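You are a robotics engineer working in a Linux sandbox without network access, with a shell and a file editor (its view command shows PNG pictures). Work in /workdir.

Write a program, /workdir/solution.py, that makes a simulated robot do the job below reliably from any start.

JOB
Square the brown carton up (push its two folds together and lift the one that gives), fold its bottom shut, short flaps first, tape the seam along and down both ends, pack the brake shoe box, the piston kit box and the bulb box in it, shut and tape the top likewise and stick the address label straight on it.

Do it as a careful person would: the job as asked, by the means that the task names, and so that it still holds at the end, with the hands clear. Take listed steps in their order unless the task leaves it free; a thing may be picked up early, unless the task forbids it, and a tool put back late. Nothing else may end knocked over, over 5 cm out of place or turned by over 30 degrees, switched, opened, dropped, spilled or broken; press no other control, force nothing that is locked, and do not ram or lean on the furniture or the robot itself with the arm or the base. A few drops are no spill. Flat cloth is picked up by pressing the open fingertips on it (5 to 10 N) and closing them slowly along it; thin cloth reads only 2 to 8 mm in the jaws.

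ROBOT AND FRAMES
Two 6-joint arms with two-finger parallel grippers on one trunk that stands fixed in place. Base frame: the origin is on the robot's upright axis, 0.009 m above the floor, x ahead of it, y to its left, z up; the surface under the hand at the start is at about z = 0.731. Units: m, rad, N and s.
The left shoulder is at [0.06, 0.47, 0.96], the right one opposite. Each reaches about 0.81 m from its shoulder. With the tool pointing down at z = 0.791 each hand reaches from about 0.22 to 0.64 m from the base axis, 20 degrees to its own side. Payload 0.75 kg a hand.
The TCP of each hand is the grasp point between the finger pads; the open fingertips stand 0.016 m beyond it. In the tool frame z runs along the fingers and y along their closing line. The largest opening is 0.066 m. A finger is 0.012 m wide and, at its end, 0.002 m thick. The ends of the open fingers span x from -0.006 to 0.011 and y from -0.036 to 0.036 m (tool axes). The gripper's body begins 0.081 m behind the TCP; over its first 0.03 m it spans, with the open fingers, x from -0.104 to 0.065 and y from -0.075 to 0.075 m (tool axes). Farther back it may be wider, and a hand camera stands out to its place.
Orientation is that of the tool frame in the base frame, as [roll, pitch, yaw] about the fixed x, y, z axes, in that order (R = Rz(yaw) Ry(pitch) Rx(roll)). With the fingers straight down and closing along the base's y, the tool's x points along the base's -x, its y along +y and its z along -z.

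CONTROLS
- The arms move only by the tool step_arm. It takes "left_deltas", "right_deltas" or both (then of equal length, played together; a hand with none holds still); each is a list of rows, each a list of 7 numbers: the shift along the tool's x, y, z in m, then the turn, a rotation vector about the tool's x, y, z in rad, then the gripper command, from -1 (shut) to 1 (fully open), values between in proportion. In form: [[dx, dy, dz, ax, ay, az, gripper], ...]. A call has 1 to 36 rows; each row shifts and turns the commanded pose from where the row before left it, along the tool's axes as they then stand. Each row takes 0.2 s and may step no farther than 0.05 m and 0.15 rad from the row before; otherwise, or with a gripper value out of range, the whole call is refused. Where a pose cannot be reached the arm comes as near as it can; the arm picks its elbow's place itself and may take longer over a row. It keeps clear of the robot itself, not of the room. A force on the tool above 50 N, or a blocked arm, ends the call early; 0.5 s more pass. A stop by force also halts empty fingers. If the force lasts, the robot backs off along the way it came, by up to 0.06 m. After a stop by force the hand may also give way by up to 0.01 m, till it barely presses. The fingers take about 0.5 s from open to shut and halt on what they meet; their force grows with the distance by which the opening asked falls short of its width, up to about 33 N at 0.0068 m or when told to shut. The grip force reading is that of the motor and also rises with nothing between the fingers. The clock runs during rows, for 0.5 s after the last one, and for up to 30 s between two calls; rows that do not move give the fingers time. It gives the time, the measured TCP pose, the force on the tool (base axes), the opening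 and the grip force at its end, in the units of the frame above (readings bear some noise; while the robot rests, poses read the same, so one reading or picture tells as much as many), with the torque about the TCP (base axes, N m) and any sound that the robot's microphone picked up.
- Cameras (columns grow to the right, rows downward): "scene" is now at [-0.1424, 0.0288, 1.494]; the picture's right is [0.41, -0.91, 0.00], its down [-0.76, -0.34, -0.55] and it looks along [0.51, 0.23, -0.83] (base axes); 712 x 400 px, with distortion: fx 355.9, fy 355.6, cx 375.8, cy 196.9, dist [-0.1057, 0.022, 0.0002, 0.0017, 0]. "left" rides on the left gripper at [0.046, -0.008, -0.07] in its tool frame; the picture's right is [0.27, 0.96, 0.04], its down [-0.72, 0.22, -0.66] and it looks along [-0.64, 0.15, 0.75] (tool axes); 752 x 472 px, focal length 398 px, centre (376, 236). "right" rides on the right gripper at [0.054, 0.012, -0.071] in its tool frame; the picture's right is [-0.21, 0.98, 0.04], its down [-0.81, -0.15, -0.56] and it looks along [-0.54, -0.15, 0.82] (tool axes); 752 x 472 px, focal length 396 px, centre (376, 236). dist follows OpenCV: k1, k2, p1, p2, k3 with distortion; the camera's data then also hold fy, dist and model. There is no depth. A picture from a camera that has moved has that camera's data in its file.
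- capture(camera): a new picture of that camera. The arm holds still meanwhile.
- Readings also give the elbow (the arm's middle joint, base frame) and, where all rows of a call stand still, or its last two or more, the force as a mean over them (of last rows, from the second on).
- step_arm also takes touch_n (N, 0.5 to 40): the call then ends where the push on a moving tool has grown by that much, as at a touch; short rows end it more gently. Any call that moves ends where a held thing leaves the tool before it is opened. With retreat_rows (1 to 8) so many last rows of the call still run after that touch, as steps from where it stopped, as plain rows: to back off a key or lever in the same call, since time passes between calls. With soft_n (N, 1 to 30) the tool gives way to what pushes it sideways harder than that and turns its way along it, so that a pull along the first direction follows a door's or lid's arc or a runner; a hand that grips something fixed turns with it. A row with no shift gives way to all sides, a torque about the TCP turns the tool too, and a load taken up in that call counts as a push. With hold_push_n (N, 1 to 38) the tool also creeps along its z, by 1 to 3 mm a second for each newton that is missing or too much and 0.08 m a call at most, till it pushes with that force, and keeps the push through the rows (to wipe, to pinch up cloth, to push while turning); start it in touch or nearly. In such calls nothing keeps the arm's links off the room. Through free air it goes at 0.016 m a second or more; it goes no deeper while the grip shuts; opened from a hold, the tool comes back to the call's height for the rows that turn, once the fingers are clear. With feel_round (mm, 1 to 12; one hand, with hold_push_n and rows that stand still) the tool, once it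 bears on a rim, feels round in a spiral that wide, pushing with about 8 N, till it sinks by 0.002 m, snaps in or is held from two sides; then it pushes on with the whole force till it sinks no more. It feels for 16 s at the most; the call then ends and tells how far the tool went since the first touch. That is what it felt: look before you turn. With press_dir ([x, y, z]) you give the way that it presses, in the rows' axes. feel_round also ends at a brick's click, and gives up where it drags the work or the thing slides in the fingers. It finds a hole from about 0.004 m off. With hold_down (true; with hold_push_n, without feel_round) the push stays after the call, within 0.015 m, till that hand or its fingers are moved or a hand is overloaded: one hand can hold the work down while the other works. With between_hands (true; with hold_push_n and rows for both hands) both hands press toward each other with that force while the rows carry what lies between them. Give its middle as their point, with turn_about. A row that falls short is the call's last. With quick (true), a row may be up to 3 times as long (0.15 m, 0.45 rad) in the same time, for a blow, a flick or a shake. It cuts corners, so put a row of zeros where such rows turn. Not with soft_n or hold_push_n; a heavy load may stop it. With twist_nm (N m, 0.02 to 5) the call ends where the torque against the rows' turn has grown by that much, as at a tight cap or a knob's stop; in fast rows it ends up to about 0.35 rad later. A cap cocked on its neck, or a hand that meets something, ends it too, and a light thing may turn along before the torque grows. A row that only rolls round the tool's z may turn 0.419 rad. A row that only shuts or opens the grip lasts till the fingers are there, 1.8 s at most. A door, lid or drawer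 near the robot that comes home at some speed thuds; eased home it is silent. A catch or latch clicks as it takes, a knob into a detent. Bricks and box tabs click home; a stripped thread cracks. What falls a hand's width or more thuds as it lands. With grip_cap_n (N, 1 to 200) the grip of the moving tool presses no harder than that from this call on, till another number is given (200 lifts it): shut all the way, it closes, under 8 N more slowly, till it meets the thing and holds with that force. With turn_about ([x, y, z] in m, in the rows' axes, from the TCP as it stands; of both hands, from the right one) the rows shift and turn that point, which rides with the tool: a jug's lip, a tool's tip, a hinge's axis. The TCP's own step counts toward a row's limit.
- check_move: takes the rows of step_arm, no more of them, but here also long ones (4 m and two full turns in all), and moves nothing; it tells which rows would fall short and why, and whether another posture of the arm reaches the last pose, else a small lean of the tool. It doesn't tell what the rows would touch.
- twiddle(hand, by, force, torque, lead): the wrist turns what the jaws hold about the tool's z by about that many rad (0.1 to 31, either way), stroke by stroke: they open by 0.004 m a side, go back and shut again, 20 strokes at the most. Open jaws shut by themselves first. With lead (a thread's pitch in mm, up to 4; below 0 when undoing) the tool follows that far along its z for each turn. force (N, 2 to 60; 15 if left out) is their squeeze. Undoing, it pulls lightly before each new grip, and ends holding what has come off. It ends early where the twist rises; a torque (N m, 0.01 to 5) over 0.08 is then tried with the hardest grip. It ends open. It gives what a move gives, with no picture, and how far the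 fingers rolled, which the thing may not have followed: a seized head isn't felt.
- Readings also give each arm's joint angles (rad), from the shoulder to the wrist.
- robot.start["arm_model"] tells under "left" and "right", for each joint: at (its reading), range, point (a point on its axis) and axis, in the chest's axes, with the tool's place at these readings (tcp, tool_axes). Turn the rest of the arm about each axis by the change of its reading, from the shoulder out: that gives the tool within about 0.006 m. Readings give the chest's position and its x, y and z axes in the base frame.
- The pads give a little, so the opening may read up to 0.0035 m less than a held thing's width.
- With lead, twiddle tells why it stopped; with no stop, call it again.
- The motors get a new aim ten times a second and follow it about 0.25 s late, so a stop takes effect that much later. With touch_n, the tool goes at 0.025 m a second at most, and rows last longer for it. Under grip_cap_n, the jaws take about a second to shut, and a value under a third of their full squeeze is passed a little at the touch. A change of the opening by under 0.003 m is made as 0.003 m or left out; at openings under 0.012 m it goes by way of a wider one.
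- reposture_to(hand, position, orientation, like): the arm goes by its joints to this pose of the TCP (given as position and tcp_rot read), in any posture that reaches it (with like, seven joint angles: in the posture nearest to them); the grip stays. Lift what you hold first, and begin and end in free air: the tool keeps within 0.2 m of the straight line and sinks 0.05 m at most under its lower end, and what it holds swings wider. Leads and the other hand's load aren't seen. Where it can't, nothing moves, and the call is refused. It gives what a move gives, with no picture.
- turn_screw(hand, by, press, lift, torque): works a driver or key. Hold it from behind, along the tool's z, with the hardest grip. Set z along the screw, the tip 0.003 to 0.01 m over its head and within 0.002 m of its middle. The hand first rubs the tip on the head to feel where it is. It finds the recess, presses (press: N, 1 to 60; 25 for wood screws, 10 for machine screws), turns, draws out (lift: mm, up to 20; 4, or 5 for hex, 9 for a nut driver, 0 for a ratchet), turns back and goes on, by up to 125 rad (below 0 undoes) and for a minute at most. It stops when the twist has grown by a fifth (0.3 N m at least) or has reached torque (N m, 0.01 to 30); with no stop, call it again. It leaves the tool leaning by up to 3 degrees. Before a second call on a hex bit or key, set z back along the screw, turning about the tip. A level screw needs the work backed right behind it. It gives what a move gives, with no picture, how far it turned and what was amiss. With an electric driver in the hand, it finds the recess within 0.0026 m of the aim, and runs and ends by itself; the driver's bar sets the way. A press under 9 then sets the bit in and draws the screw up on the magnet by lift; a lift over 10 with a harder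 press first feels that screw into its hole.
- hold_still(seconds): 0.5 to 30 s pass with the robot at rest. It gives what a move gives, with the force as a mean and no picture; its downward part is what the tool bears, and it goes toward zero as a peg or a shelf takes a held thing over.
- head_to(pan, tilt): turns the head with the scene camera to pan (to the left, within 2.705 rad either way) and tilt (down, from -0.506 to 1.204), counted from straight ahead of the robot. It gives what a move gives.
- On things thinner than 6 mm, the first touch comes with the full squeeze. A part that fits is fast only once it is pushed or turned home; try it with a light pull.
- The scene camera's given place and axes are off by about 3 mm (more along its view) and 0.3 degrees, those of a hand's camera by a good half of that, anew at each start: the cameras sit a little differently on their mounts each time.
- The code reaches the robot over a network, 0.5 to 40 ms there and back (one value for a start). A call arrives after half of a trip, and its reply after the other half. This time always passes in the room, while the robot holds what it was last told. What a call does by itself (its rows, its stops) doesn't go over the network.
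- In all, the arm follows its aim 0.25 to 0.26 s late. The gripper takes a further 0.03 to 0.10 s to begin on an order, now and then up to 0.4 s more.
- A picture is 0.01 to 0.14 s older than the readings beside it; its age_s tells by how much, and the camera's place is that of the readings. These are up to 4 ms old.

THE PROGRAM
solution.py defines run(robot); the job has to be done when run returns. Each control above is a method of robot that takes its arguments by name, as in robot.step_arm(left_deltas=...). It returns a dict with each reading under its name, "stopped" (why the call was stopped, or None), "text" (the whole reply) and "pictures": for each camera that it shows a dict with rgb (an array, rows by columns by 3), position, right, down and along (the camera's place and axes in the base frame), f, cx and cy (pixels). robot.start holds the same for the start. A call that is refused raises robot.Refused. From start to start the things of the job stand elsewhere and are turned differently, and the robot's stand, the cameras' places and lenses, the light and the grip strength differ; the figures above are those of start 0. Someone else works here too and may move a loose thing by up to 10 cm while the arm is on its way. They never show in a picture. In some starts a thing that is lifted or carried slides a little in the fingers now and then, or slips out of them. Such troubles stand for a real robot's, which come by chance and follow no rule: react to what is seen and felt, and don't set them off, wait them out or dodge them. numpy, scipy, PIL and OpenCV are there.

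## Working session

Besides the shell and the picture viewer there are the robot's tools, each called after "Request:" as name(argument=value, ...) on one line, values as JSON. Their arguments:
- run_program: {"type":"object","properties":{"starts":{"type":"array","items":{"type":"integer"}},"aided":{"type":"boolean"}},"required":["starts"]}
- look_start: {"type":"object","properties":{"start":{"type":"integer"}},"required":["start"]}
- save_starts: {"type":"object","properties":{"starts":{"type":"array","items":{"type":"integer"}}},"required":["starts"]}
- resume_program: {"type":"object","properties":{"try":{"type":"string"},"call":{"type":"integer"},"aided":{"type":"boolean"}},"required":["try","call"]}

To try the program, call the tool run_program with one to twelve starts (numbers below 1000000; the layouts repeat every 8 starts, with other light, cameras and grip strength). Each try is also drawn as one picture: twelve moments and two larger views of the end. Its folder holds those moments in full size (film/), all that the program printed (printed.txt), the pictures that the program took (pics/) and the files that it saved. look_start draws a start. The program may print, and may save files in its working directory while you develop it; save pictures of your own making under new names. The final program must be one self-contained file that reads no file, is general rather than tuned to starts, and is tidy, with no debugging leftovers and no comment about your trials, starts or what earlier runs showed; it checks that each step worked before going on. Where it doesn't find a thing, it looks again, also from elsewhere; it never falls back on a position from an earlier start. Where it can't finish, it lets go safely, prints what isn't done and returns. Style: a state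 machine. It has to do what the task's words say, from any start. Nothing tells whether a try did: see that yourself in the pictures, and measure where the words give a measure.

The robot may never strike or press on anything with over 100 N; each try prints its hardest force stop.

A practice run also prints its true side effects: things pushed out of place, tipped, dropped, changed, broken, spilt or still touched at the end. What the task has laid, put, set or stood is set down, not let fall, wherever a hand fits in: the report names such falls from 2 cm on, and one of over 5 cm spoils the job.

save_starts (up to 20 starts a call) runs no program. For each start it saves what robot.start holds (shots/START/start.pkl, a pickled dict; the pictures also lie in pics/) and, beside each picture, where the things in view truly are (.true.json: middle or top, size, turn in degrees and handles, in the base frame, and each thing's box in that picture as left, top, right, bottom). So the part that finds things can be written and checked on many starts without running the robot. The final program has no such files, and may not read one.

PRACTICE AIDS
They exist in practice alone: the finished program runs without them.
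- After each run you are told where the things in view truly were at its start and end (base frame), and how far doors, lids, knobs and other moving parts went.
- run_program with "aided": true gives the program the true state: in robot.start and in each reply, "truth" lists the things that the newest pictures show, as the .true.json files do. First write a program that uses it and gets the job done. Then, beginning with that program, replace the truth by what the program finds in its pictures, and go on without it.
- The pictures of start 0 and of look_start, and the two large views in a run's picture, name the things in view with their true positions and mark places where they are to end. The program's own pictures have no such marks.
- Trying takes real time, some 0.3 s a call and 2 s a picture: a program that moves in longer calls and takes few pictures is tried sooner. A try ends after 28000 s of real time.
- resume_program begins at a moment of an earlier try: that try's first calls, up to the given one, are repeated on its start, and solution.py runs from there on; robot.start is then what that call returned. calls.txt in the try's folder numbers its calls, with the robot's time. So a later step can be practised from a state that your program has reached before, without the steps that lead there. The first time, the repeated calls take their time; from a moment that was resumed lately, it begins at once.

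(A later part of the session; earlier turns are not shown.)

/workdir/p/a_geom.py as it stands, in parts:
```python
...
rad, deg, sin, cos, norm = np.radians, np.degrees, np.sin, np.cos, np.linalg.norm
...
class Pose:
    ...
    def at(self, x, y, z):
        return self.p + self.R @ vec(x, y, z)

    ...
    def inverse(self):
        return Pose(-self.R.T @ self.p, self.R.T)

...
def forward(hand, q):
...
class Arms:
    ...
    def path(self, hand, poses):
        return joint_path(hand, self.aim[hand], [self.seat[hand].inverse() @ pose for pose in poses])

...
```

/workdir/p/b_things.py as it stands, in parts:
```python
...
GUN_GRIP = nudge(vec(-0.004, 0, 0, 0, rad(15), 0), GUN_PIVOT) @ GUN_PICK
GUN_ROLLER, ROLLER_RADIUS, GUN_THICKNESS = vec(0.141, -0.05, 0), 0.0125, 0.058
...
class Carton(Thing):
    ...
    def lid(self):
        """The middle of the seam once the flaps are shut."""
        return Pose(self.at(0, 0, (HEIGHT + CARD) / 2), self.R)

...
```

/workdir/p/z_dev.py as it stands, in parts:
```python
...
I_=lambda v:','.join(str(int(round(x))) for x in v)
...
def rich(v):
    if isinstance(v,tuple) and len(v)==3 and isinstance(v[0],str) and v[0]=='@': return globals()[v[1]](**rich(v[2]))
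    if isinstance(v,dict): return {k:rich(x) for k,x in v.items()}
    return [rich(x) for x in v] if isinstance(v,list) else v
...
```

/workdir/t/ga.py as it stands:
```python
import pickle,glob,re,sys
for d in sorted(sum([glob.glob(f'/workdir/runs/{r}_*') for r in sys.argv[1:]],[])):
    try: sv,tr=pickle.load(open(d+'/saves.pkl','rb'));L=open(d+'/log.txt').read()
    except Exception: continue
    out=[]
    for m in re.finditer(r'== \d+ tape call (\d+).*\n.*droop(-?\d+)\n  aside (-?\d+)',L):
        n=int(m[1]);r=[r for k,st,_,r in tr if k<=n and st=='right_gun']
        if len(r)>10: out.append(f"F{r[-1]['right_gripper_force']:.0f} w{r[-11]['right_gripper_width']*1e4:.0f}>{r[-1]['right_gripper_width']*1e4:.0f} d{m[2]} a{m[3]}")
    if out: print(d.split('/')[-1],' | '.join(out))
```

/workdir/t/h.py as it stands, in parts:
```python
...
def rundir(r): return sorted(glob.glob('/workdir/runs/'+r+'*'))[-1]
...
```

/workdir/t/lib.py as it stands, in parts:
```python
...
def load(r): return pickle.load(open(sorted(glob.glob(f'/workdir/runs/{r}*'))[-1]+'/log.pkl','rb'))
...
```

Request:
run_program(starts=[52,101,51,112,64,65,66,67], aided=true)

```text
start 52: the program ran to its end; ended at 1221 s after 613 calls; force stops 0; side effects: none; picture: runs/149_start52/film.png
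truly, at the start (base frame, m): brown carton middle [0.413, -0.099, 0.747], turned -83.0 degrees; brake shoe box middle [0.404, 0.141, 0.767], turned -93.0 degrees; brown carton inside top [0.369, -0.105, 0.824], turned -83.0 degrees; piston kit box middle [0.57, 0.072, 0.769], turned 48.0 degrees; bulb box middle [0.506, 0.172, 0.765], turned 95.0 degrees; address label middle [0.685, 0.166, 0.82], turned -104.0 degrees; brown carton front bottom flap middle [0.325, -0.11, 0.747], turned to 0.0 degrees (shut 90.0, open 0.0); brown carton left bottom flap middle [0.324, -0.075, 0.754], turned to 0.0 degrees (shut 90.0, open 0.0); brown carton left wall middle [0.408, -0.064, 0.754], turned to 2.0 degrees (shut 90.0, open 0.0); brown carton back bottom flap middle [0.344, -0.259, 0.756], turned to 0.0 degrees (shut 90.0, open 0.0); brown carton back wall middle [0.432, -0.248, 0.756], turned to 178.0 degrees (shut 90.0, open 0.0); brown carton left top flap middle [0.493, -0.053, 0.754], turned to 0.0 degrees (shut 90.0, open 0.0); brown carton front top flap middle [0.501, -0.088, 0.747], turned to 0.0 degrees (shut 90.0, open 0.0); brown carton back top flap middle [0.52, -0.236, 0.756], turned to 0.0 degrees (shut 90.0, open 0.0); red tape gun middle [0.388, -0.441, 0.774], turned -45.0 degrees; carton leaflet middle [0.744, -0.19, 0.878], turned -105.0 degrees
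truly, at the end (base frame, m): address label middle [0.421, -0.114, 0.85], turned -148.0 degrees; brown carton right top flap middle [0.457, -0.171, 0.844], turned to 90.0 degrees (shut 90.0, open 0.0); brown carton back top flap middle [0.386, -0.129, 0.848], turned to 90.3 degrees (shut 90.0, open 0.0); red tape gun middle [0.389, -0.439, 0.774], turned -47.0 degrees; brown carton back wall middle [0.353, -0.149, 0.798], turned to 90.0 degrees (shut 90.0, open 0.0); brown carton right wall middle [0.477, -0.204, 0.798], turned to 90.0 degrees (shut 90.0, open 0.0); brown carton front top flap middle [0.452, -0.088, 0.848], turned to 90.3 degrees (shut 90.0, open 0.0); brown carton left top flap middle [0.38, -0.046, 0.844], turned to 90.0 degrees (shut 90.0, open 0.0)
truly, parts that move: brown carton front bottom flap turns from 90 (shut) to 0 (open) degrees: 0 at the start, -0.9 to 90.3 on the way, 90 at the end; brown carton left bottom flap turns from 90 (shut) to 0 (open) degrees: 0 at the start, 0 to 129.2 on the way, 89.8 at the end; brown carton left wall turns from 90 (shut) to 0 (open) degrees: 2 at the start, 2 to 135 on the way, 90 at the end; brown carton back bottom flap turns from 90 (shut) to 0 (open) degrees: 0 at the start, -1.5 to 90.3 on the way, 90 at the end; brown carton back wall turns from 90 (shut) to 0 (open) degrees: 178 at the start, 45 to 178 on the way, 90 at the end; brown carton left top flap turns from 90 (shut) to 0 (open) degrees: 0 at the start, 0 to 121.6 on the way, 90 at the end; brown carton front top flap turns from 90 (shut) to 0 (open) degrees: 0 at the start, -0.9 to 90.3 on the way, 90.3 at the end; brown carton back top flap turns from 90 (shut) to 0 (open) degrees: 0 at the start, -1.6 to 90.3 on the way, 90.3 at the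 end
pick_box: the piston kit box has moved

start 101: the program ran to its end; ended at 1229 s after 597 calls; force stops 0; side effects: none; picture: runs/149_start101/film.png
truly, at the start (base frame, m): brown carton middle [0.446, -0.056, 0.748], turned -101.0 degrees; brake shoe box middle [0.664, 0.099, 0.766], turned 97.0 degrees; brown carton inside top [0.402, -0.047, 0.825], turned -101.0 degrees; piston kit box middle [0.432, 0.139, 0.768], turned 97.0 degrees; bulb box middle [0.569, 0.195, 0.764], turned -89.0 degrees; address label middle [0.741, 0.217, 0.822], turned -128.0 degrees; brown carton back bottom flap middle [0.329, -0.185, 0.757], turned to 0.0 degrees (shut 90.0, open 0.0); brown carton back wall middle [0.416, -0.203, 0.757], turned to 178.0 degrees (shut 90.0, open 0.0); brown carton front bottom flap middle [0.359, -0.038, 0.748], turned to 0.0 degrees (shut 90.0, open 0.0); brown carton left bottom flap middle [0.369, -0.005, 0.755], turned to 0.0 degrees (shut 90.0, open 0.0); brown carton left wall middle [0.453, -0.022, 0.755], turned to 2.0 degrees (shut 90.0, open 0.0); brown carton back top flap middle [0.503, -0.22, 0.757], turned to 0.0 degrees (shut 90.0, open 0.0); brown carton front top flap middle [0.533, -0.074, 0.748], turned to 0.0 degrees (shut 90.0, open 0.0); brown carton left top flap middle [0.536, -0.038, 0.755], turned to 0.0 degrees (shut 90.0, open 0.0); red tape gun middle [0.481, -0.432, 0.776], turned 28.0 degrees
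truly, at the end (base frame, m): brown carton middle [0.485, -0.07, 0.799], turned -58.0 degrees; address label middle [0.42, -0.114, 0.851], turned -147.0 degrees; brown carton right top flap middle [0.46, -0.175, 0.846], turned to 90.0 degrees (shut 90.0, open 0.0); brown carton back top flap middle [0.39, -0.135, 0.849], turned to 90.2 degrees (shut 90.0, open 0.0); brown carton back wall middle [0.357, -0.155, 0.799], turned to 91.8 degrees (shut 90.0, open 0.0); brown carton right wall middle [0.481, -0.207, 0.799], turned to 88.2 degrees (shut 90.0, open 0.0); red tape gun middle [0.49, -0.426, 0.776], turned 26.0 degrees; brown carton front top flap middle [0.453, -0.09, 0.849], turned to 90.3 degrees (shut 90.0, open 0.0); brown carton left top flap middle [0.383, -0.049, 0.846], turned to 90.0 degrees (shut 90.0, open 0.0)
truly, parts that move: brown carton back bottom flap turns from 90 (shut) to 0 (open) degrees: 0 at the start, -0.7 to 90.3 on the way, 90 at the end; brown carton back wall turns from 90 (shut) to 0 (open) degrees: 178 at the start, 45 to 178 on the way, 91.8 at the end; brown carton front bottom flap turns from 90 (shut) to 0 (open) degrees: 0 at the start, -0.4 to 90.3 on the way, 90 at the end; brown carton left bottom flap turns from 90 (shut) to 0 (open) degrees: 0 at the start, 0 to 132.1 on the way, 89.8 at the end; brown carton left wall turns from 90 (shut) to 0 (open) degrees: 2 at the start, 2 to 135 on the way, 88.2 at the end; brown carton back top flap turns from 90 (shut) to 0 (open) degrees: 0 at the start, -1.1 to 90.3 on the way, 90.2 at the end; brown carton front top flap turns from 90 (shut) to 0 (open) degrees: 0 at the start, -1.5 to 90.3 on the way, 90.3 at the end; brown carton left top flap turns from 90 (shut) to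 0 (open) degrees: 0 at the start, 0 to 122.1 on the way, 90 at the end

start 51: the program ran to its end; ended at 1201 s after 584 calls; force stops 0; side effects: none; picture: runs/149_start51/film.png
truly, at the start (base frame, m): brown carton middle [0.428, 0.043, 0.735], turned -87.0 degrees; brake shoe box middle [0.302, 0.265, 0.755], turned -77.0 degrees; brown carton inside top [0.383, 0.041, 0.811], turned -87.0 degrees; piston kit box middle [0.388, 0.317, 0.757], turned -77.0 degrees; bulb box middle [0.465, 0.276, 0.753], turned -92.0 degrees; address label middle [0.573, 0.283, 0.808], turned -82.0 degrees; brown carton front bottom flap middle [0.339, 0.038, 0.735], turned to 0.0 degrees (shut 90.0, open 0.0); brown carton left bottom flap middle [0.341, 0.074, 0.741], turned to 0.0 degrees (shut 90.0, open 0.0); brown carton left wall middle [0.426, 0.078, 0.741], turned to 2.0 degrees (shut 90.0, open 0.0); brown carton back bottom flap middle [0.348, -0.111, 0.744], turned to 0.0 degrees (shut 90.0, open 0.0); brown carton back wall middle [0.436, -0.106, 0.744], turned to 178.0 degrees (shut 90.0, open 0.0); brown carton left top flap middle [0.511, 0.083, 0.741], turned to 0.0 degrees (shut 90.0, open 0.0); brown carton front top flap middle [0.516, 0.049, 0.735], turned to 0.0 degrees (shut 90.0, open 0.0); brown carton back top flap middle [0.525, -0.101, 0.744], turned to 0.0 degrees (shut 90.0, open 0.0); carton leaflet middle [0.701, -0.019, 0.866], turned -90.0 degrees; label feeder middle [0.598, 0.287, 0.77], turned -82.0 degrees
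truly, at the end (base frame, m): brown carton middle [0.477, -0.071, 0.785], turned -58.0 degrees; address label middle [0.409, -0.112, 0.838], turned -148.0 degrees; brown carton right top flap middle [0.452, -0.175, 0.832], turned to 90.0 degrees (shut 90.0, open 0.0); brown carton back top flap middle [0.38, -0.133, 0.836], turned to 90.3 degrees (shut 90.0, open 0.0); brown carton back wall middle [0.348, -0.154, 0.785], turned to 90.6 degrees (shut 90.0, open 0.0); brown carton right wall middle [0.472, -0.207, 0.785], turned to 89.4 degrees (shut 90.0, open 0.0); brown carton front top flap middle [0.445, -0.091, 0.836], turned to 90.3 degrees (shut 90.0, open 0.0); red tape gun middle [0.516, -0.353, 0.762], turned -9.0 degrees; brown carton left top flap middle [0.374, -0.05, 0.832], turned to 90.0 degrees (shut 90.0, open 0.0)
truly, parts that move: brown carton front bottom flap turns from 90 (shut) to 0 (open) degrees: 0 at the start, 0 to 90.3 on the way, 90 at the end; brown carton left bottom flap turns from 90 (shut) to 0 (open) degrees: 0 at the start, 0 to 131.8 on the way, 89.9 at the end; brown carton left wall turns from 90 (shut) to 0 (open) degrees: 2 at the start, 2 to 135 on the way, 89.4 at the end; brown carton back bottom flap turns from 90 (shut) to 0 (open) degrees: 0 at the start, -0.8 to 90.3 on the way, 90 at the end; brown carton back wall turns from 90 (shut) to 0 (open) degrees: 178 at the start, 45 to 178 on the way, 90.6 at the end; brown carton left top flap turns from 90 (shut) to 0 (open) degrees: 0 at the start, 0 to 121.9 on the way, 90 at the end; brown carton front top flap turns from 90 (shut) to 0 (open) degrees: 0 at the start, -0.5 to 90.3 on the way, 90.3 at the end; brown carton back top flap turns from 90 (shut) to 0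 (open) degrees: 0 at the start, -1.5 to 90.3 on the way, 90.3 at the end

start 112: the program ran to its end; ended at 1419 s after 694 calls; force stops 0; side effects: none; picture: runs/149_start112/film.png
truly, at the start (base frame, m): brown carton middle [0.451, -0.078, 0.733], turned -102.0 degrees; brake shoe box middle [0.369, 0.165, 0.751], turned -101.0 degrees; brown carton inside top [0.407, -0.068, 0.81], turned -102.0 degrees; piston kit box middle [0.481, 0.194, 0.752], turned -119.0 degrees; bulb box middle [0.538, 0.12, 0.749], turned -104.0 degrees; address label middle [0.648, 0.125, 0.806], turned -102.0 degrees; brown carton back bottom flap middle [0.333, -0.205, 0.742], turned to 0.0 degrees (shut 90.0, open 0.0); brown carton front bottom flap middle [0.364, -0.059, 0.733], turned to 0.0 degrees (shut 90.0, open 0.0); brown carton left bottom flap middle [0.375, -0.025, 0.74], turned to 0.0 degrees (shut 90.0, open 0.0); brown carton back wall middle [0.42, -0.224, 0.742], turned to 178.0 degrees (shut 90.0, open 0.0); brown carton left wall middle [0.459, -0.043, 0.74], turned to 2.0 degrees (shut 90.0, open 0.0); brown carton back top flap middle [0.506, -0.243, 0.742], turned to 0.0 degrees (shut 90.0, open 0.0); brown carton front top flap middle [0.538, -0.096, 0.733], turned to 0.0 degrees (shut 90.0, open 0.0); brown carton left top flap middle [0.542, -0.061, 0.74], turned to 0.0 degrees (shut 90.0, open 0.0); label feeder middle [0.674, 0.12, 0.769], turned -102.0 degrees
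truly, at the end (base frame, m): address label middle [0.421, -0.119, 0.836], turned -149.0 degrees; brown carton right top flap middle [0.461, -0.182, 0.83], turned to 90.0 degrees (shut 90.0, open 0.0); brown carton back top flap middle [0.39, -0.139, 0.834], turned to 90.3 degrees (shut 90.0, open 0.0); brown carton back wall middle [0.358, -0.159, 0.783], turned to 90.4 degrees (shut 90.0, open 0.0); red tape gun middle [0.397, -0.457, 0.76], turned -69.0 degrees; brown carton right wall middle [0.481, -0.215, 0.783], turned to 89.6 degrees (shut 90.0, open 0.0); brown carton front top flap middle [0.456, -0.099, 0.834], turned to 90.3 degrees (shut 90.0, open 0.0); brown carton left top flap middle [0.385, -0.056, 0.83], turned to 90.0 degrees (shut 90.0, open 0.0)
truly, parts that move: brown carton back bottom flap turns from 90 (shut) to 0 (open) degrees: 0 at the start, -2 to 90.3 on the way, 90 at the end; brown carton front bottom flap turns from 90 (shut) to 0 (open) degrees: 0 at the start, 0 to 90.3 on the way, 90 at the end; brown carton left bottom flap turns from 90 (shut) to 0 (open) degrees: 0 at the start, 0 to 127.8 on the way, 89.8 at the end; brown carton back wall turns from 90 (shut) to 0 (open) degrees: 178 at the start, 45 to 178 on the way, 90.4 at the end; brown carton left wall turns from 90 (shut) to 0 (open) degrees: 2 at the start, 2 to 135 on the way, 89.6 at the end; brown carton back top flap turns from 90 (shut) to 0 (open) degrees: 0 at the start, -1.3 to 90.3 on the way, 90.3 at the end; brown carton front top flap turns from 90 (shut) to 0 (open) degrees: 0 at the start, -1.1 to 90.3 on the way, 90.3 at the end; brown carton left top flap turns from 90 (shut) to 0 (open) degrees: 0 at the start, 0 to 122.1 on the way, 90 at the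 end
tape: the roller has caught on the carton

start 64: the program ran to its end; ended at 1180 s after 581 calls; force stops 0; side effects: none; picture: runs/149_start64/film.png
truly, at the start (base frame, m): brown carton middle [0.451, -0.078, 0.733], turned -102.0 degrees; brake shoe box middle [0.369, 0.165, 0.751], turned -101.0 degrees; brown carton inside top [0.407, -0.068, 0.81], turned -102.0 degrees; piston kit box middle [0.481, 0.194, 0.752], turned -119.0 degrees; bulb box middle [0.538, 0.12, 0.749], turned -104.0 degrees; address label middle [0.648, 0.125, 0.806], turned -102.0 degrees; brown carton left bottom flap middle [0.375, -0.025, 0.74], turned to 0.0 degrees (shut 90.0, open 0.0); brown carton left wall middle [0.459, -0.043, 0.74], turned to 2.0 degrees (shut 90.0, open 0.0); brown carton front bottom flap middle [0.364, -0.059, 0.733], turned to 0.0 degrees (shut 90.0, open 0.0); brown carton back bottom flap middle [0.333, -0.205, 0.742], turned to 0.0 degrees (shut 90.0, open 0.0); brown carton left top flap middle [0.542, -0.061, 0.74], turned to 0.0 degrees (shut 90.0, open 0.0); label feeder middle [0.674, 0.12, 0.769], turned -102.0 degrees; brown carton back wall middle [0.42, -0.224, 0.742], turned to 178.0 degrees (shut 90.0, open 0.0); brown carton front top flap middle [0.538, -0.096, 0.733], turned to 0.0 degrees (shut 90.0, open 0.0); brown carton back top flap middle [0.506, -0.243, 0.742], turned to 0.0 degrees (shut 90.0, open 0.0)
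truly, at the end (base frame, m): address label middle [0.421, -0.12, 0.836], turned -150.0 degrees; brown carton right top flap middle [0.46, -0.184, 0.83], turned to 90.0 degrees (shut 90.0, open 0.0); brown carton back top flap middle [0.389, -0.14, 0.834], turned to 90.3 degrees (shut 90.0, open 0.0); brown carton back wall middle [0.357, -0.16, 0.783], turned to 90.6 degrees (shut 90.0, open 0.0); red tape gun middle [0.397, -0.451, 0.76], turned -70.0 degrees; brown carton right wall middle [0.479, -0.216, 0.783], turned to 89.4 degrees (shut 90.0, open 0.0); brown carton front top flap middle [0.455, -0.1, 0.834], turned to 90.3 degrees (shut 90.0, open 0.0); brown carton left top flap middle [0.385, -0.057, 0.83], turned to 90.0 degrees (shut 90.0, open 0.0)
truly, parts that move: brown carton left bottom flap turns from 90 (shut) to 0 (open) degrees: 0 at the start, 0 to 129.1 on the way, 89.8 at the end; brown carton left wall turns from 90 (shut) to 0 (open) degrees: 2 at the start, 2 to 135 on the way, 89.4 at the end; brown carton front bottom flap turns from 90 (shut) to 0 (open) degrees: 0 at the start, 0 to 90.3 on the way, 90 at the end; brown carton back bottom flap turns from 90 (shut) to 0 (open) degrees: 0 at the start, -0.5 to 90.3 on the way, 90 at the end; brown carton left top flap turns from 90 (shut) to 0 (open) degrees: 0 at the start, 0 to 121.9 on the way, 90 at the end; brown carton back wall turns from 90 (shut) to 0 (open) degrees: 178 at the start, 45 to 178 on the way, 90.6 at the end; brown carton front top flap turns from 90 (shut) to 0 (open) degrees: 0 at the start, -1.3 to 90.3 on the way, 90.3 at the end; brown carton back top flap turns from 90 (shut) to 0 (open) degrees: 0 at the start, -1.8 to 90.3 on the way, 90.3 at the end

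start 65: the program ran to its end; ended at 1204 s after 586 calls; force stops 0; side effects: none; picture: runs/149_start65/film.png
truly, at the start (base frame, m): brown carton middle [0.342, 0.053, 0.75], turned -64.0 degrees; brake shoe box middle [0.297, 0.317, 0.769], turned -70.0 degrees; brown carton inside top [0.302, 0.033, 0.827], turned -64.0 degrees; piston kit box middle [0.38, 0.297, 0.77], turned -79.0 degrees; bulb box middle [0.448, 0.305, 0.767], turned -91.0 degrees; address label middle [0.546, 0.308, 0.824], turned -106.0 degrees; brown carton left wall middle [0.326, 0.084, 0.757], turned to 2.0 degrees (shut 90.0, open 0.0); brown carton back wall middle [0.408, -0.082, 0.759], turned to 178.0 degrees (shut 90.0, open 0.0); brown carton front bottom flap middle [0.262, 0.014, 0.75], turned to 0.0 degrees (shut 90.0, open 0.0); brown carton left bottom flap middle [0.25, 0.047, 0.757], turned to 0.0 degrees (shut 90.0, open 0.0); brown carton front top flap middle [0.422, 0.092, 0.75], turned to 0.0 degrees (shut 90.0, open 0.0); brown carton left top flap middle [0.403, 0.122, 0.757], turned to 0.0 degrees (shut 90.0, open 0.0); brown carton back bottom flap middle [0.328, -0.121, 0.759], turned to 0.0 degrees (shut 90.0, open 0.0); brown carton back top flap middle [0.488, -0.042, 0.759], turned to 0.0 degrees (shut 90.0, open 0.0); carton leaflet middle [0.689, -0.02, 0.881], turned -89.0 degrees; label feeder middle [0.571, 0.301, 0.786], turned -106.0 degrees
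truly, at the end (base frame, m): address label middle [0.418, -0.085, 0.853], turned -145.0 degrees; brown carton right top flap middle [0.459, -0.144, 0.848], turned to 90.0 degrees (shut 90.0, open 0.0); brown carton back top flap middle [0.386, -0.106, 0.851], turned to 90.3 degrees (shut 90.0, open 0.0); red tape gun middle [0.473, -0.349, 0.777], turned 39.0 degrees; brown carton back wall middle [0.355, -0.127, 0.801], turned to 90.3 degrees (shut 90.0, open 0.0); brown carton right wall middle [0.481, -0.175, 0.801], turned to 89.7 degrees (shut 90.0, open 0.0); brown carton front top flap middle [0.449, -0.061, 0.851], turned to 90.3 degrees (shut 90.0, open 0.0); label feeder middle [0.571, 0.301, 0.786], turned -106.0 degrees; brown carton left top flap middle [0.376, -0.023, 0.848], turned to 90.0 degrees (shut 90.0, open 0.0)
truly, parts that move: brown carton left wall turns from 90 (shut) to 0 (open) degrees: 2 at the start, 2 to 135 on the way, 89.7 at the end; brown carton back wall turns from 90 (shut) to 0 (open) degrees: 178 at the start, 45 to 178 on the way, 90.3 at the end; brown carton front bottom flap turns from 90 (shut) to 0 (open) degrees: 0 at the start, -1.1 to 90.3 on the way, 90 at the end; brown carton left bottom flap turns from 90 (shut) to 0 (open) degrees: 0 at the start, 0 to 129.1 on the way, 89.8 at the end; brown carton front top flap turns from 90 (shut) to 0 (open) degrees: 0 at the start, -1 to 90.3 on the way, 90.3 at the end; brown carton left top flap turns from 90 (shut) to 0 (open) degrees: 0 at the start, 0 to 121.6 on the way, 90 at the end; brown carton back bottom flap turns from 90 (shut) to 0 (open) degrees: 0 at the start, -0.3 to 90.3 on the way, 90 at the end; brown carton back top flap turns from 90 (shut) to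 0 (open) degrees: 0 at the start, -1.8 to 90.3 on the way, 90.3 at the end

start 66: the program ran to its end; ended at 1341 s after 662 calls; force stops 0; side effects: none; picture: runs/149_start66/film.png
truly, at the start (base frame, m): brown carton middle [0.442, -0.044, 0.735], turned -92.0 degrees; brake shoe box middle [0.481, 0.22, 0.755], turned -77.0 degrees; brown carton inside top [0.398, -0.042, 0.812], turned -92.0 degrees; piston kit box middle [0.571, 0.183, 0.756], turned -102.0 degrees; bulb box middle [0.65, 0.227, 0.753], turned -93.0 degrees; address label middle [0.742, 0.218, 0.809], turned -97.0 degrees; brown carton back bottom flap middle [0.347, -0.19, 0.744], turned to 0.0 degrees (shut 90.0, open 0.0); brown carton front bottom flap middle [0.353, -0.04, 0.735], turned to 0.0 degrees (shut 90.0, open 0.0); brown carton left bottom flap middle [0.359, -0.005, 0.742], turned to 0.0 degrees (shut 90.0, open 0.0); brown carton back wall middle [0.436, -0.194, 0.744], turned to 178.0 degrees (shut 90.0, open 0.0); brown carton left wall middle [0.444, -0.009, 0.742], turned to 2.0 degrees (shut 90.0, open 0.0); brown carton back top flap middle [0.524, -0.198, 0.744], turned to 0.0 degrees (shut 90.0, open 0.0); brown carton front top flap middle [0.531, -0.048, 0.735], turned to 0.0 degrees (shut 90.0, open 0.0); brown carton left top flap middle [0.528, -0.013, 0.742], turned to 0.0 degrees (shut 90.0, open 0.0)
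truly, at the end (base frame, m): address label middle [0.42, -0.122, 0.838], turned -148.0 degrees; brown carton back top flap middle [0.389, -0.144, 0.836], turned to 90.2 degrees (shut 90.0, open 0.0); brown carton right top flap middle [0.458, -0.185, 0.833], turned to 90.0 degrees (shut 90.0, open 0.0); brown carton back wall middle [0.357, -0.164, 0.786], turned to 92.5 degrees (shut 90.0, open 0.0); brown carton right wall middle [0.479, -0.217, 0.786], turned to 87.5 degrees (shut 90.0, open 0.0); brown carton front top flap middle [0.452, -0.098, 0.836], turned to 90.3 degrees (shut 90.0, open 0.0); brown carton left top flap middle [0.384, -0.057, 0.833], turned to 90.0 degrees (shut 90.0, open 0.0); red tape gun middle [0.539, -0.428, 0.762], turned -32.0 degrees
truly, parts that move: brown carton back bottom flap turns from 90 (shut) to 0 (open) degrees: 0 at the start, -0.7 to 90.3 on the way, 90 at the end; brown carton front bottom flap turns from 90 (shut) to 0 (open) degrees: 0 at the start, -1 to 90.3 on the way, 90 at the end; brown carton left bottom flap turns from 90 (shut) to 0 (open) degrees: 0 at the start, 0 to 129.1 on the way, 89.8 at the end; brown carton back wall turns from 90 (shut) to 0 (open) degrees: 178 at the start, 45 to 178 on the way, 92.5 at the end; brown carton left wall turns from 90 (shut) to 0 (open) degrees: 2 at the start, 2 to 135 on the way, 87.5 at the end; brown carton back top flap turns from 90 (shut) to 0 (open) degrees: 0 at the start, -2.5 to 90.3 on the way, 90.2 at the end; brown carton front top flap turns from 90 (shut) to 0 (open) degrees: 0 at the start, -1 to 90.3 on the way, 90.3 at the end; brown carton left top flap turns from 90 (shut) to 0 (open) degrees: 0 at the start, 0 to 121.8 on the way, 90 at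 the end
fold_far: stopped in row 10 (left hand): the held thing left the tool; the commanded pose is now the measured one
pick_box: the piston kit box has moved

start 67: the program ran to its end; ended at 1184 s after 588 calls; force stops 0; side effects: none; picture: runs/149_start67/film.png
truly, at the start (base frame, m): brown carton middle [0.428, 0.043, 0.735], turned -87.0 degrees; brake shoe box middle [0.302, 0.265, 0.755], turned -77.0 degrees; brown carton inside top [0.383, 0.041, 0.811], turned -87.0 degrees; piston kit box middle [0.388, 0.317, 0.757], turned -77.0 degrees; bulb box middle [0.465, 0.276, 0.753], turned -92.0 degrees; address label middle [0.573, 0.283, 0.808], turned -82.0 degrees; brown carton front bottom flap middle [0.339, 0.038, 0.735], turned to 0.0 degrees (shut 90.0, open 0.0); brown carton left bottom flap middle [0.341, 0.074, 0.741], turned to 0.0 degrees (shut 90.0, open 0.0); brown carton back bottom flap middle [0.348, -0.111, 0.744], turned to 0.0 degrees (shut 90.0, open 0.0); brown carton left wall middle [0.426, 0.078, 0.741], turned to 2.0 degrees (shut 90.0, open 0.0); brown carton back wall middle [0.436, -0.106, 0.744], turned to 178.0 degrees (shut 90.0, open 0.0); brown carton left top flap middle [0.511, 0.083, 0.741], turned to 0.0 degrees (shut 90.0, open 0.0); brown carton front top flap middle [0.516, 0.049, 0.735], turned to 0.0 degrees (shut 90.0, open 0.0); brown carton back top flap middle [0.525, -0.101, 0.744], turned to 0.0 degrees (shut 90.0, open 0.0); carton leaflet middle [0.701, -0.019, 0.866], turned -90.0 degrees; label feeder middle [0.598, 0.287, 0.77], turned -82.0 degrees
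truly, at the end (base frame, m): address label middle [0.407, -0.107, 0.838], turned -144.0 degrees; brown carton back top flap middle [0.375, -0.127, 0.836], turned to 90.3 degrees (shut 90.0, open 0.0); brown carton right top flap middle [0.451, -0.165, 0.832], turned to 90.0 degrees (shut 90.0, open 0.0); brown carton back wall middle [0.344, -0.149, 0.785], turned to 88.9 degrees (shut 90.0, open 0.0); brown carton right wall middle [0.472, -0.197, 0.785], turned to 91.1 degrees (shut 90.0, open 0.0); brown carton front top flap middle [0.439, -0.084, 0.836], turned to 90.3 degrees (shut 90.0, open 0.0); red tape gun middle [0.513, -0.35, 0.762], turned -7.0 degrees; brown carton left top flap middle [0.363, -0.046, 0.832], turned to 90.0 degrees (shut 90.0, open 0.0)
truly, parts that move: brown carton front bottom flap turns from 90 (shut) to 0 (open) degrees: 0 at the start, -0.9 to 90.3 on the way, 90 at the end; brown carton left bottom flap turns from 90 (shut) to 0 (open) degrees: 0 at the start, 0 to 129.1 on the way, 89.9 at the end; brown carton back bottom flap turns from 90 (shut) to 0 (open) degrees: 0 at the start, -0.8 to 90.3 on the way, 90 at the end; brown carton left wall turns from 90 (shut) to 0 (open) degrees: 2 at the start, 2 to 135 on the way, 91.1 at the end; brown carton back wall turns from 90 (shut) to 0 (open) degrees: 178 at the start, 45 to 178 on the way, 88.9 at the end; brown carton left top flap turns from 90 (shut) to 0 (open) degrees: 0 at the start, 0 to 121.8 on the way, 90 at the end; brown carton front top flap turns from 90 (shut) to 0 (open) degrees: 0 at the start, -0.1 to 90.3 on the way, 90.3 at the end; brown carton back top flap turns from 90 (shut) to 0 (open) degrees: 0 at the start, -1.7 to 90.3 on the way, 90.3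 at the end
```

```bash
cd /workdir; ./LS 149; grep -E "^  roll|TROUBLE" runs/149_start112/log.txt | cut -c1-700; grep -B6 -A8 "TROUBLE stopped" runs/149_start66/log.txt | cut -c1-220; for s in runs/149_*; do echo -n "${s: -3}: "; grep aside $s/log.txt | awk '{printf "%s ",$2}'; echo; done
```

```text
149_start101: == 43 done call 597 t=1229
149_start112: == 47 done call 694 t=1419
218:  [108] TROUBLE the roller has caught on the carton |
149_start51: == 41 done call 584 t=1200
149_start52: == 46 done call 613 t=1221
159:  [85] TROUBLE the piston kit box has moved |
149_start64: == 41 done call 581 t=1180
149_start65: == 41 done call 586 t=1204
149_start66: == 50 done call 662 t=1341
45:  STOP 128 stopped in row 10 (left hand): the held thing left the tool; the commanded pose is now the measured one
46:  [35] TROUBLE stopped in row 10 (left hand): the held thing left the tool; the commanded pose is now the measured one |
56:  note 161 ["left hand out of reach, approached as far as the arm can: row 10 (row 10: the arm can't take that pose from this posture; short by 0.005 m and 0.0 rad)"]
149:  [78] TROUBLE the piston kit box has moved |
149_start67: == 41 done call 588 t=1184
  roll 146,-41>0,6,-1 126,-43>-5,5,-4 126,-40>-5,6,-6r 126,-26>-6,7,-5r 126,-12>-6,7,-4r 126,-3>-5,7,-4 130,32>-6,8,-1 103,32>-2,10,1 101,12>-2,8,-4r 88,20>-3,9,-4 86,12>1,8,-4r 70,12>2,10,-4r 50,12>2,10,-5r 0,12>2,10,-5r -60,12>4,9,-5rr -95,12>3,10,-6r -106,12>4,10,-5r -108,14>-1,10,-6 -144,12>3,9,-5 -144,-5>5,13,-5 -126,-9>7,13,-18r -126,-11>7,12,-16 -126,-24>8,11,-3 -126,-37>8,9,-1r -126,-50>9,8,1 -126,-50>5,10,1s
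  [108] TROUBLE the roller has caught on the carton l(442,-21,847) lag(-4,9,-40) F(-8,9,26) w0 r(305,132,928) lag(7,-5,-15) F(1,6,8) w22 |
  roll 146,-41>-1,9,3 126,-43>-4,8,1 126,-40>-6,8,-1r 126,-26>-6,7,-5r 126,-12>-6,7,-6 126,-3>-6,8,-5r 130,32>-5,10,0 103,32>-4,9,0 101,12>0,7,-4r 88,20>-2,10,-4 86,12>-3,10,-3 70,12>2,9,-4r 50,12>3,12,-4r 0,12>4,9,-5rr -60,12>5,11,-5rr -95,12>5,10,-6r -108,12>3,10,-5r -108,14>-2,9,-6 -144,12>6,9,-6 -144,-5>7,14,-3 -126,-9>12,16,8 -126,-11>25,19,16 -126,-24>27,20,29 -126,-3>26,19,8 -126,-5>25,20,10 -126,-24>29,21,27 -126,3>27,18,1 -126,1>27,19,3 -126,-24>30,21,25 -126,-37>31,22,38 -126,-50>34,19,35!
  roll 146,-41>-5,8,7 126,-43>-5,9,1 126,-40>-5,8,-2r 126,-26>-7,7,-7r 126,-12>-7,8,-8 126,-3>-6,8,-6r 130,32>-7,9,-2 103,32>-2,10,1 101,12>-2,7,-4r 88,20>-3,9,-5 86,12>-1,7,-4r 70,12>5,8,-5 50,12>3,11,-4r 0,12>4,9,-5rr -60,12>5,10,-6rr -95,12>4,10,-6r -107,12>5,10,-6r -108,14>-3,9,-8 -144,12>5,11,-8 -144,-5>6,15,-5 -126,-9>6,17,1r -126,-11>6,16,4 -126,-24>8,14,0r -126,-37>8,12,-1 -126,-50>9,11,-1r -126,-50>3,13,0srs
  [34] look carto(398,-116,859,-60) by(-1,1,1) 89,-2,70,1,65,0 0.96 l(329,351,1120) lag(1,-1,0) F(1,-1,-5) w0 r(330,-350,1120) lag(0,0,0) F(7,2,3) w0 | sq90 bl67 br67 bro(329,-153,860)-60/90
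== 6 fold_far call 117 t=230
  [35] look carto(397,-116,859,-60) by(0,0,0) 89,-2,75,0,65,0 0.96 | sq90 bl67 br67 bro(329,-153,860)-60/90
  [35] held l(412,9,966) lag(1,0,1) F(-4,7,2) w3 r(401,-92,902) lag(3,-5,-5) F(1,5,7) w66 |
  [35] 44 l(382,-9,957) lag(-3,-1,-6) F(6,-2,7) w5 |
  STOP 128 stopped in row 10 (left hand): the held thing left the tool; the commanded pose is now the measured one
  [35] TROUBLE stopped in row 10 (left hand): the held thing left the tool; the commanded pose is now the measured one l(364,-21,928) lag(0,0,0) F(-1,1,0) w4 r(399,-90,1035) lag(0,0,0) F(-5,-4,-4) w66 |
== 7 recover call 130 t=259
== 8 check_place call 145 t=287
  [36] look carto(394,-112,859,-47) by(-3,4,12) 87,-3,80,13,78,2 0.75 l(330,349,1120) lag(0,1,0) F(-1,0,-1) w66 r(329,-350,1120) lag(1,0,0) F(8,4,5) w66 | sq87 bb35 bl82 br88 bro(333,-159,860)-48/90
== 9 shift call 146 t=287
  [37] look carto(394,-112,859,-47) by(0,0,0) 87,-3,85,20,79,2 0.75 | sq87 bb35 bl82 br88 bro(333,-159,860)-48/90
  [38] look carto(394,-113,859,-47) by(-1,-1,0) 86,-2,88,32,79,3 0.91 l(279,12,1002) lag(1,0,0) F(1,0,2) w43 r(510,-238,1000) lag(-1,0,2) F(-21,-3,-2) w43 | sq87 bb35 bl82 br88 bro(333,-159,860)-48/90 confirm
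   squeezed l(302,-19,901) lag(11,2,7) F(-12,11,-4) w44 r(483,-208,901) lag(-12,17,1) F(4,-10,-3) w44 |
  [38] lifted l(302,-19,920) lag(11,2,9) F(-9,4,-7) w44 r(483,-208,920) lag(-11,17,4) F(13,-8,-6) w44 |
101: 4 1 4 2 -6 -7 17 -6 -9 -10 -11 -11 
112: 3 1 1 -1 0 -1 1 -4 -3 -4 -5 -3 1 -4 -5 -7 -7 -6 
t51: 2 -1 -2 -6 -12 -10 10 -8 -8 -11 -15 -13 
t52: 1 4 3 1 -8 -8 1 -9 -10 -13 -14 -14 
t64: 0 1 1 -1 -1 0 2 0 0 0 0 -1 
t65: 3 3 4 2 1 2 2 -1 -1 0 -1 0 
t66: 5 -13 -12 -16 -15 -14 -1 1 -3 -6 -11 -10 
t67: 1 -4 -2 -4 -6 -6 3 2 1 -1 -2 -6 
```

```bash
cd /workdir && for s in runs/149_* runs/144_*; do grep -E "^  roll" $s/log.txt | sed -E "s/.* -144,-5>/${s: -3} /; s/-126,//g; s/>(-?[0-9]+),-?[0-9]+,/>\1,/g" | cut -c1-120; done; python3 t/ga.py 149
```

```text
101 3,17,-1 -9>4,1r -10>4,3 -21>5,-1r -33>5,1r -46>5,-1 -46>10,2
101 1,17,-2 -9>6,2 2>8,-4!r 1>10,0! -12>12,2!r -25>16,2! -25>21,1!
112 5,13,-5 -9>7,-18r -11>7,-16 -24>8,-3 -37>8,-1r -50>9,1 -50>5,1s
112 7,14,-3 -9>12,8 -11>25,16 -24>27,29 -3>26,8 -5>25,10 -24>29,27 3>27,1 1>27,3 -24>30,25 -37>31,38 -50>34,35!
112 6,15,-5 -9>6,1r -11>6,4 -24>8,0r -37>8,-1 -50>9,-1r -50>3,0srs
t51 5,18,-2 -9>6,1r -11>7,2r -23>8,0 -29>8,0r -42>9,0 -42>14,1
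t51 5,18,-2 -9>8,1 -8>10,-4r -9>15,0! -12>16,2! -25>18,0! -25>23,-1!
t52 2,17,-3 -9>4,3r -11>6,4r -21>7,-1 -31>8,-2!r -40>9,-2! -40>18,2!
t52 5,21,-5 -9>8,-1 -8>11,-1r -17>15,-1! -15>17,-3!r -26>20,0! -26>21,-1!
t64 4,13,-3 -9>6,-1r -11>7,1 -24>7,-1r -37>8,0r -50>8,3 -50>5,1s
t64 7,14,-5 -9>8,-2r -11>9,-1 -24>10,1r -37>10,-1r -50>11,-1sr -50>6,-1s
t65 7,11,-3 -9>6,0r -11>7,-3 -24>7,-2r -37>6,-1 -50>7,-2r -50>4,1s
t65 7,12,-5 -9>5,-2r -11>5,-1 -24>5,0r -37>6,0 -50>6,0r -50>1,0srs
t66 5,19,-6! -9>10,-1!r -10>12,-2! -18>15,-3!r -26>16,-3! -39>15,-3! -39>20,-1!
t66 5,18,-3 -9>8,1r -11>9,0 -24>10,2r -31>14,0!r -39>17,1! -39>15,0!srs
t67 5,16,-2 -9>7,-1r -11>7,2 -24>7,-3r -37>7,-2r -50>7,-1 -50>5,-2s
t67 4,14,-3 -9>6,1r -11>7,2 -24>10,1r -37>12,0r -50>12,1!sr -50>10,4!s
101 4,9,-4 -9>3,1r -11>4,-3r -31>4,-1r -50>4,-1 -50>9,6
101 0,16,0 -9>2,3 -1>6,1!r -7>8,1! -25>11,2! -25>16,1!
104 5,16,-5 -9>7,0r -8>8,-1 -28>9,-1r -40>12,-2 -40>16,-2s
104 6,18,-4 -9>6,-2sr -11>7,-1r -25>9,-3r -44>12,-3 -44>15,-1
104 8,15,-3 -9>8,-2r -11>9,1r -25>12,-3r -39>14,-3! -39>16,-3
104 7,20,-3 -9>6,0r -11>8,-1r -25>8,0 -40>11,-1r -40>16,-1s
104 8,14,-4 -9>12,-1 -11>15,-2r -25>21,-1 -32>21,0 -32>17,-4
106 2,17,-4 -9>5,0r -11>5,1 -31>5,-1r -50>6,-1r -50>7,2s
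106 5,17,-3 -9>7,1r -5>9,-1 -24>13,1!r -37>19,0!r -37>17,-3!s
110 4,12,-3 -9>9,-3r -11>10,-2r -31>9,0 -50>9,0r -50>9,2s
110 4,16,-1 -9>10,-1r -11>11,1r -31>13,1r -47>16,0rsr -47>12,0s
112 6,5,-7 -9>9,-2r -11>10,-1 -31>10,-2r -50>10,-2r -50>6,-1s
112 6,8,-6 -9>9,-2r -11>10,-1 -31>11,-2r -50>12,-1rsr -50>8,-2s
113 7,15,-8 -9>9,-2r -11>9,-1 -31>10,-4r -50>10,-4 -50>9,-1s
113 5,17,-4 -9>4,0r -11>5,-4r -31>6,0 -50>8,1rsr -50>7,3s
114 5,10,-3 -9>9,-2r -11>9,-1r -31>10,-3r -50>10,-3 -50>10,1s
114 4,12,-3 -9>8,0r -11>9,1 -31>11,1r -49>14,1sr -49>10,3s
115 4,9,-2 -9>4,1r -11>5,3 -31>4,0r -50>5,1r -50>3,0s
115 8,11,-3 -9>5,1r -11>6,-2 -31>7,0r -50>9,-2rsr -50>6,-1rs
116 3,11,-4 -9>8,-2r -11>10,0 -24>12,-3r -43>13,-4 -43>20,1!
116 5,21,-6 -9>9,0 -10>12,-2r -24>19,-1! -28>20,0! -28>19,-1!
119 5,10,-3 -9>5,3r -11>5,6 -31>6,-2r -50>6,-2r -50>3,1s
119 8,20,-6 -9>7,-1r -11>7,-1 -31>9,0r -50>11,-1rsr -50>8,1s
t51 4,1,-2 -9>6,0r -11>6,2 -31>6,1r -50>7,2 -50>9,5s
t51 5,13,-3 -9>11,-18r -1>17,-14! -6>19,-1! -25>22,2! -25>22,-2!
t52 5,11,-3 -9>10,-1r -10>11,1 -30>11,-4 -47>11,-2 -47>14,1s
t52 5,10,-2 -9>9,0r -11>9,2 -30>10,-5 -47>9,-4 -47>12,2s
t52 5,11,-3 -9>8,-1r -11>9,0r -30>10,-2r -49>9,-2 -49>12,1s
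t52 6,17,-2 -9>10,0 -8>12,0r -25>19,-1!r -30>20,-2!r -30>20,-2!
149_start101 F21 w196>189 d0 a4 | F21 w196>189 d0 a17
149_start112 F31 w199>199 d2 a3 | F30 w199>199 d1 a1 | F30 w211>207 d3 a1
149_start51 F21 w198>191 d1 a2 | F21 w198>184 d4 a10
149_start52 F21 w196>189 d1 a1 | F21 w196>189 d1 a1
149_start64 F33 w202>202 d1 a0 | F34 w197>197 d1 a2
149_start65 F33 w198>198 d3 a3 | F32 w198>201 d3 a2
149_start66 F26 w216>216 d1 a5 | F26 w198>191 d3 a-1
149_start67 F31 w200>196 d0 a1 | F31 w200>200 d2 a3
```

```bash
cd /workdir && cat > t/jz.py <<'E'
import sys;sys.path.insert(0,'/workdir/t')
from h import *
sv,tr=pickle.load(open(rundir(sys.argv[1])+'/saves.pkl','rb'))
for i,(st,n,blob,r) in enumerate(sv):
    if st!='tape': continue
    J=rich(pickle.loads(blob)[0]);A=rich(pickle.loads(blob)[1]);lid=J['carton'].lid();k=0
    for t in tr:
        if n<t[0]<=sv[i+1][1] and t[2]['right'][4]:
            aim,cmd,lead=t[2]['right'][:3];q=np.delete(t[3]['right_joint angles'],2)
            f=lambda q:(lid.inverse()@A['seat']['right']@forward('right',q+A['offset']['right'])@GUN_GRIP.inverse())
            if f(aim).at(*GUN_ROLLER)[0]<-0.112 and k<5:
                k+=1;print(t[0],'aim',I_(f(aim).at(*GUN_ROLLER)*1000),'lean%.0f'%deg(np.arcsin(f(aim).R[0,0])),'is',I_(f(q).at(*GUN_ROLLER)*1000),'q',I_(deg(aim)),'q-aim',I_((q-aim)*1000),'lead',I_(lead*1000),'aim mrad',I_(aim[1:3]*1000),'reach' in t[3]['text'])
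    print()
E
python3 t/jz.py 149_start112; python3 t/jz.py 144_start51; grep -n "^JOINT_\|^FRICTION\|^LOAD_SAG" p/a_geom.py
```

```text
216 aim -138,9,8 lean50 is -140,9,7 q 83,33,84,47,-51,-94 q-aim 1,1,-4,3,8,0 lead 3,27,-9,5,3,-4 aim mrad 573,1460 False
218 aim -138,13,-7 lean86 is -139,13,-10 q 86,49,69,60,-43,-135 q-aim 1,2,2,-2,3,8 lead 3,29,-9,5,3,-4 aim mrad 864,1208 False

498 aim -138,11,8 lean50 is -138,10,7 q 80,39,88,41,-58,-84 q-aim 1,0,5,1,-1,2 lead 3,27,-9,4,3,-4 aim mrad 689,1529 False
500 aim -138,15,-7 lean72 is -137,14,-8 q 82,51,74,49,-48,-110 q-aim 0,-4,12,-5,2,8 lead 3,28,-9,4,3,-4 aim mrad 891,1299 False

610 aim -138,12,8 lean50 is -138,11,5 q 80,40,86,41,-58,-84 q-aim 0,5,0,3,-3,4 lead 3,27,-9,4,3,-4 aim mrad 700,1508 False
612 aim -138,16,-7 lean72 is -138,15,-10 q 82,52,73,49,-47,-110 q-aim 1,5,1,-4,-5,8 lead 3,28,-9,4,3,-4 aim mrad 903,1275 False

214 aim -115,3,15 lean20 is -115,3,17 q 73,12,109,42,-52,-58 q-aim 0,-4,0,1,3,-4 lead 3,23,-9,4,3,-4 aim mrad 208,1904 False
215 aim -142,2,10 lean50 is -144,2,10 q 84,27,93,50,-50,-94 q-aim 2,2,-3,3,0,0 lead 3,26,-9,4,3,-4 aim mrad 471,1624 False
217 aim -142,6,-6 lean86 is -141,5,-7 q 87,43,81,59,-42,-132 q-aim -1,0,-2,9,-2,1 lead 3,27,-9,4,-3,-4 aim mrad 759,1410 False
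218 aim -114,7,-10 lean86 is -122,6,-9 q 85,42,85,57,-43,-129 q-aim 12,-3,-1,-10,0,15 lead -3,-27,9,-4,-3,4 aim mrad 729,1490 False

517 aim -141,14,10 lean50 is -141,13,8 q 79,39,87,44,-53,-87 q-aim -2,-1,2,4,4,4 lead 3,27,-9,4,3,-4 aim mrad 689,1515 False
519 aim -141,18,-6 lean74 is -140,17,-8 q 81,52,73,52,-42,-115 q-aim -1,1,6,-5,-4,7 lead 3,28,-9,4,3,-4 aim mrad 907,1275 False

124:JOINT_LOW = vec(-3.054, -1.815, 0.035, -3.054, -1.8326, -3.054)
125:JOINT_HIGH = vec(3.054, 1.2217, 3.1067, 3.054, 2.199, 3.054)
126:JOINT_FRICTION, FRICTION_PER_SAG = vec(0.0026, 0.0055, 0.0035, 0.0018, 0.0034, 0.0036), vec(0, 0.57, 0.6, 0.2, 0, 0)
127:JOINT_SAG, LOAD_SAG = vec(0, 0.05, 0.021, 0.11, 0.07, 0), vec(0, 0.0057, 0.0027, 0.019, 0.0095, 0.057)
128:JOINT_STIFFNESS = vec(160, 280, 330, 40, 160, 20)
```

```bash
cd /workdir && sed -i 's/if f(aim).at(\*GUN_ROLLER)\[0\]<-0.112 and k<5:/if (k or f(aim).at(*GUN_ROLLER)[0]<-0.13 and f(aim).at(*GUN_ROLLER)[2]<0) and k<4:/' t/jz.py; python3 t/jz.py 149_start112; python3 t/jz.py 144_start51 | tail -5
```

```text
218 aim -138,13,-7 lean86 is -139,13,-10 q 86,49,69,60,-43,-135 q-aim 1,2,2,-2,3,8 lead 3,29,-9,5,3,-4 aim mrad 864,1208 False
219 aim -110,16,-11 lean86 is -120,13,-27 q 84,47,74,56,-44,-131 q-aim 17,32,0,-24,7,20 lead -3,-28,9,-4,-3,4 aim mrad 828,1300 False
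220 aim -109,15,-13 lean86 is -119,12,-27 q 84,48,75,56,-44,-130 q-aim 18,23,7,-27,7,29 lead -3,9,9,-4,-3,4 aim mrad 830,1305 False
221 aim -108,14,-26 lean86 is -119,11,-27 q 84,49,75,55,-45,-128 q-aim 18,2,4,-15,5,11 lead 1,28,9,-4,-3,4 aim mrad 851,1312 False

500 aim -138,15,-7 lean72 is -137,14,-8 q 82,51,74,49,-48,-110 q-aim 0,-4,12,-5,2,8 lead 3,28,-9,4,3,-4 aim mrad 891,1299 False
501 aim -108,17,-9 lean75 is -114,16,-1 q 80,50,78,47,-49,-110 q-aim 11,-13,5,-10,-2,-5 lead -3,-28,9,-4,-3,4 aim mrad 879,1369 False
502 aim -102,17,-11 lean73 is -101,19,5 q 80,49,81,45,-50,-106 q-aim 2,-19,5,-13,-4,-31 lead -3,-28,9,-4,-3,4 aim mrad 855,1410 False
503 aim -100,15,-24 lean69 is -99,20,5 q 79,49,83,43,-52,-100 q-aim 6,-23,2,-22,-10,-70 lead -3,-27,9,-4,-3,4 aim mrad 850,1443 False

612 aim -138,16,-7 lean72 is -138,15,-10 q 82,52,73,49,-47,-110 q-aim 1,5,1,-4,-5,8 lead 3,28,-9,4,3,-4 aim mrad 903,1275 False
613 aim -108,18,-10 lean75 is -120,17,-8 q 80,51,77,47,-48,-110 q-aim 17,-4,-4,-15,0,20 lead -3,-28,9,-4,-3,4 aim mrad 891,1346 False
614 aim -108,18,-12 lean75 is -120,16,-7 q 80,51,77,47,-49,-110 q-aim 19,-6,-2,-14,1,9 lead -2,28,9,-4,-3,4 aim mrad 894,1346 False
615 aim -107,17,-24 lean71 is -119,14,-24 q 79,51,79,45,-50,-104 q-aim 17,-1,-5,-6,1,16 lead -3,-28,9,-4,-3,4 aim mrad 889,1372 False

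519 aim -141,18,-6 lean74 is -140,17,-8 q 81,52,73,52,-42,-115 q-aim -1,1,6,-5,-4,7 lead 3,28,-9,4,3,-4 aim mrad 907,1275 False
520 aim -111,20,-8 lean73 is -117,13,-28 q 78,50,78,49,-44,-111 q-aim 15,31,6,-10,-2,23 lead -3,-28,9,-4,-3,4 aim mrad 864,1369 False
521 aim -105,21,-1 lean77 is -111,16,-15 q 78,50,79,49,-43,-114 q-aim 12,23,-4,3,-3,19 lead 3,28,-9,4,3,-4 aim mrad 865,1376 False
522 aim -102,20,-5 lean75 is -108,19,-7 q 78,49,80,48,-44,-111 q-aim 7,-3,-1,-3,8,16 lead -3,-28,9,-4,-3,4 aim mrad 855,1397 False
```

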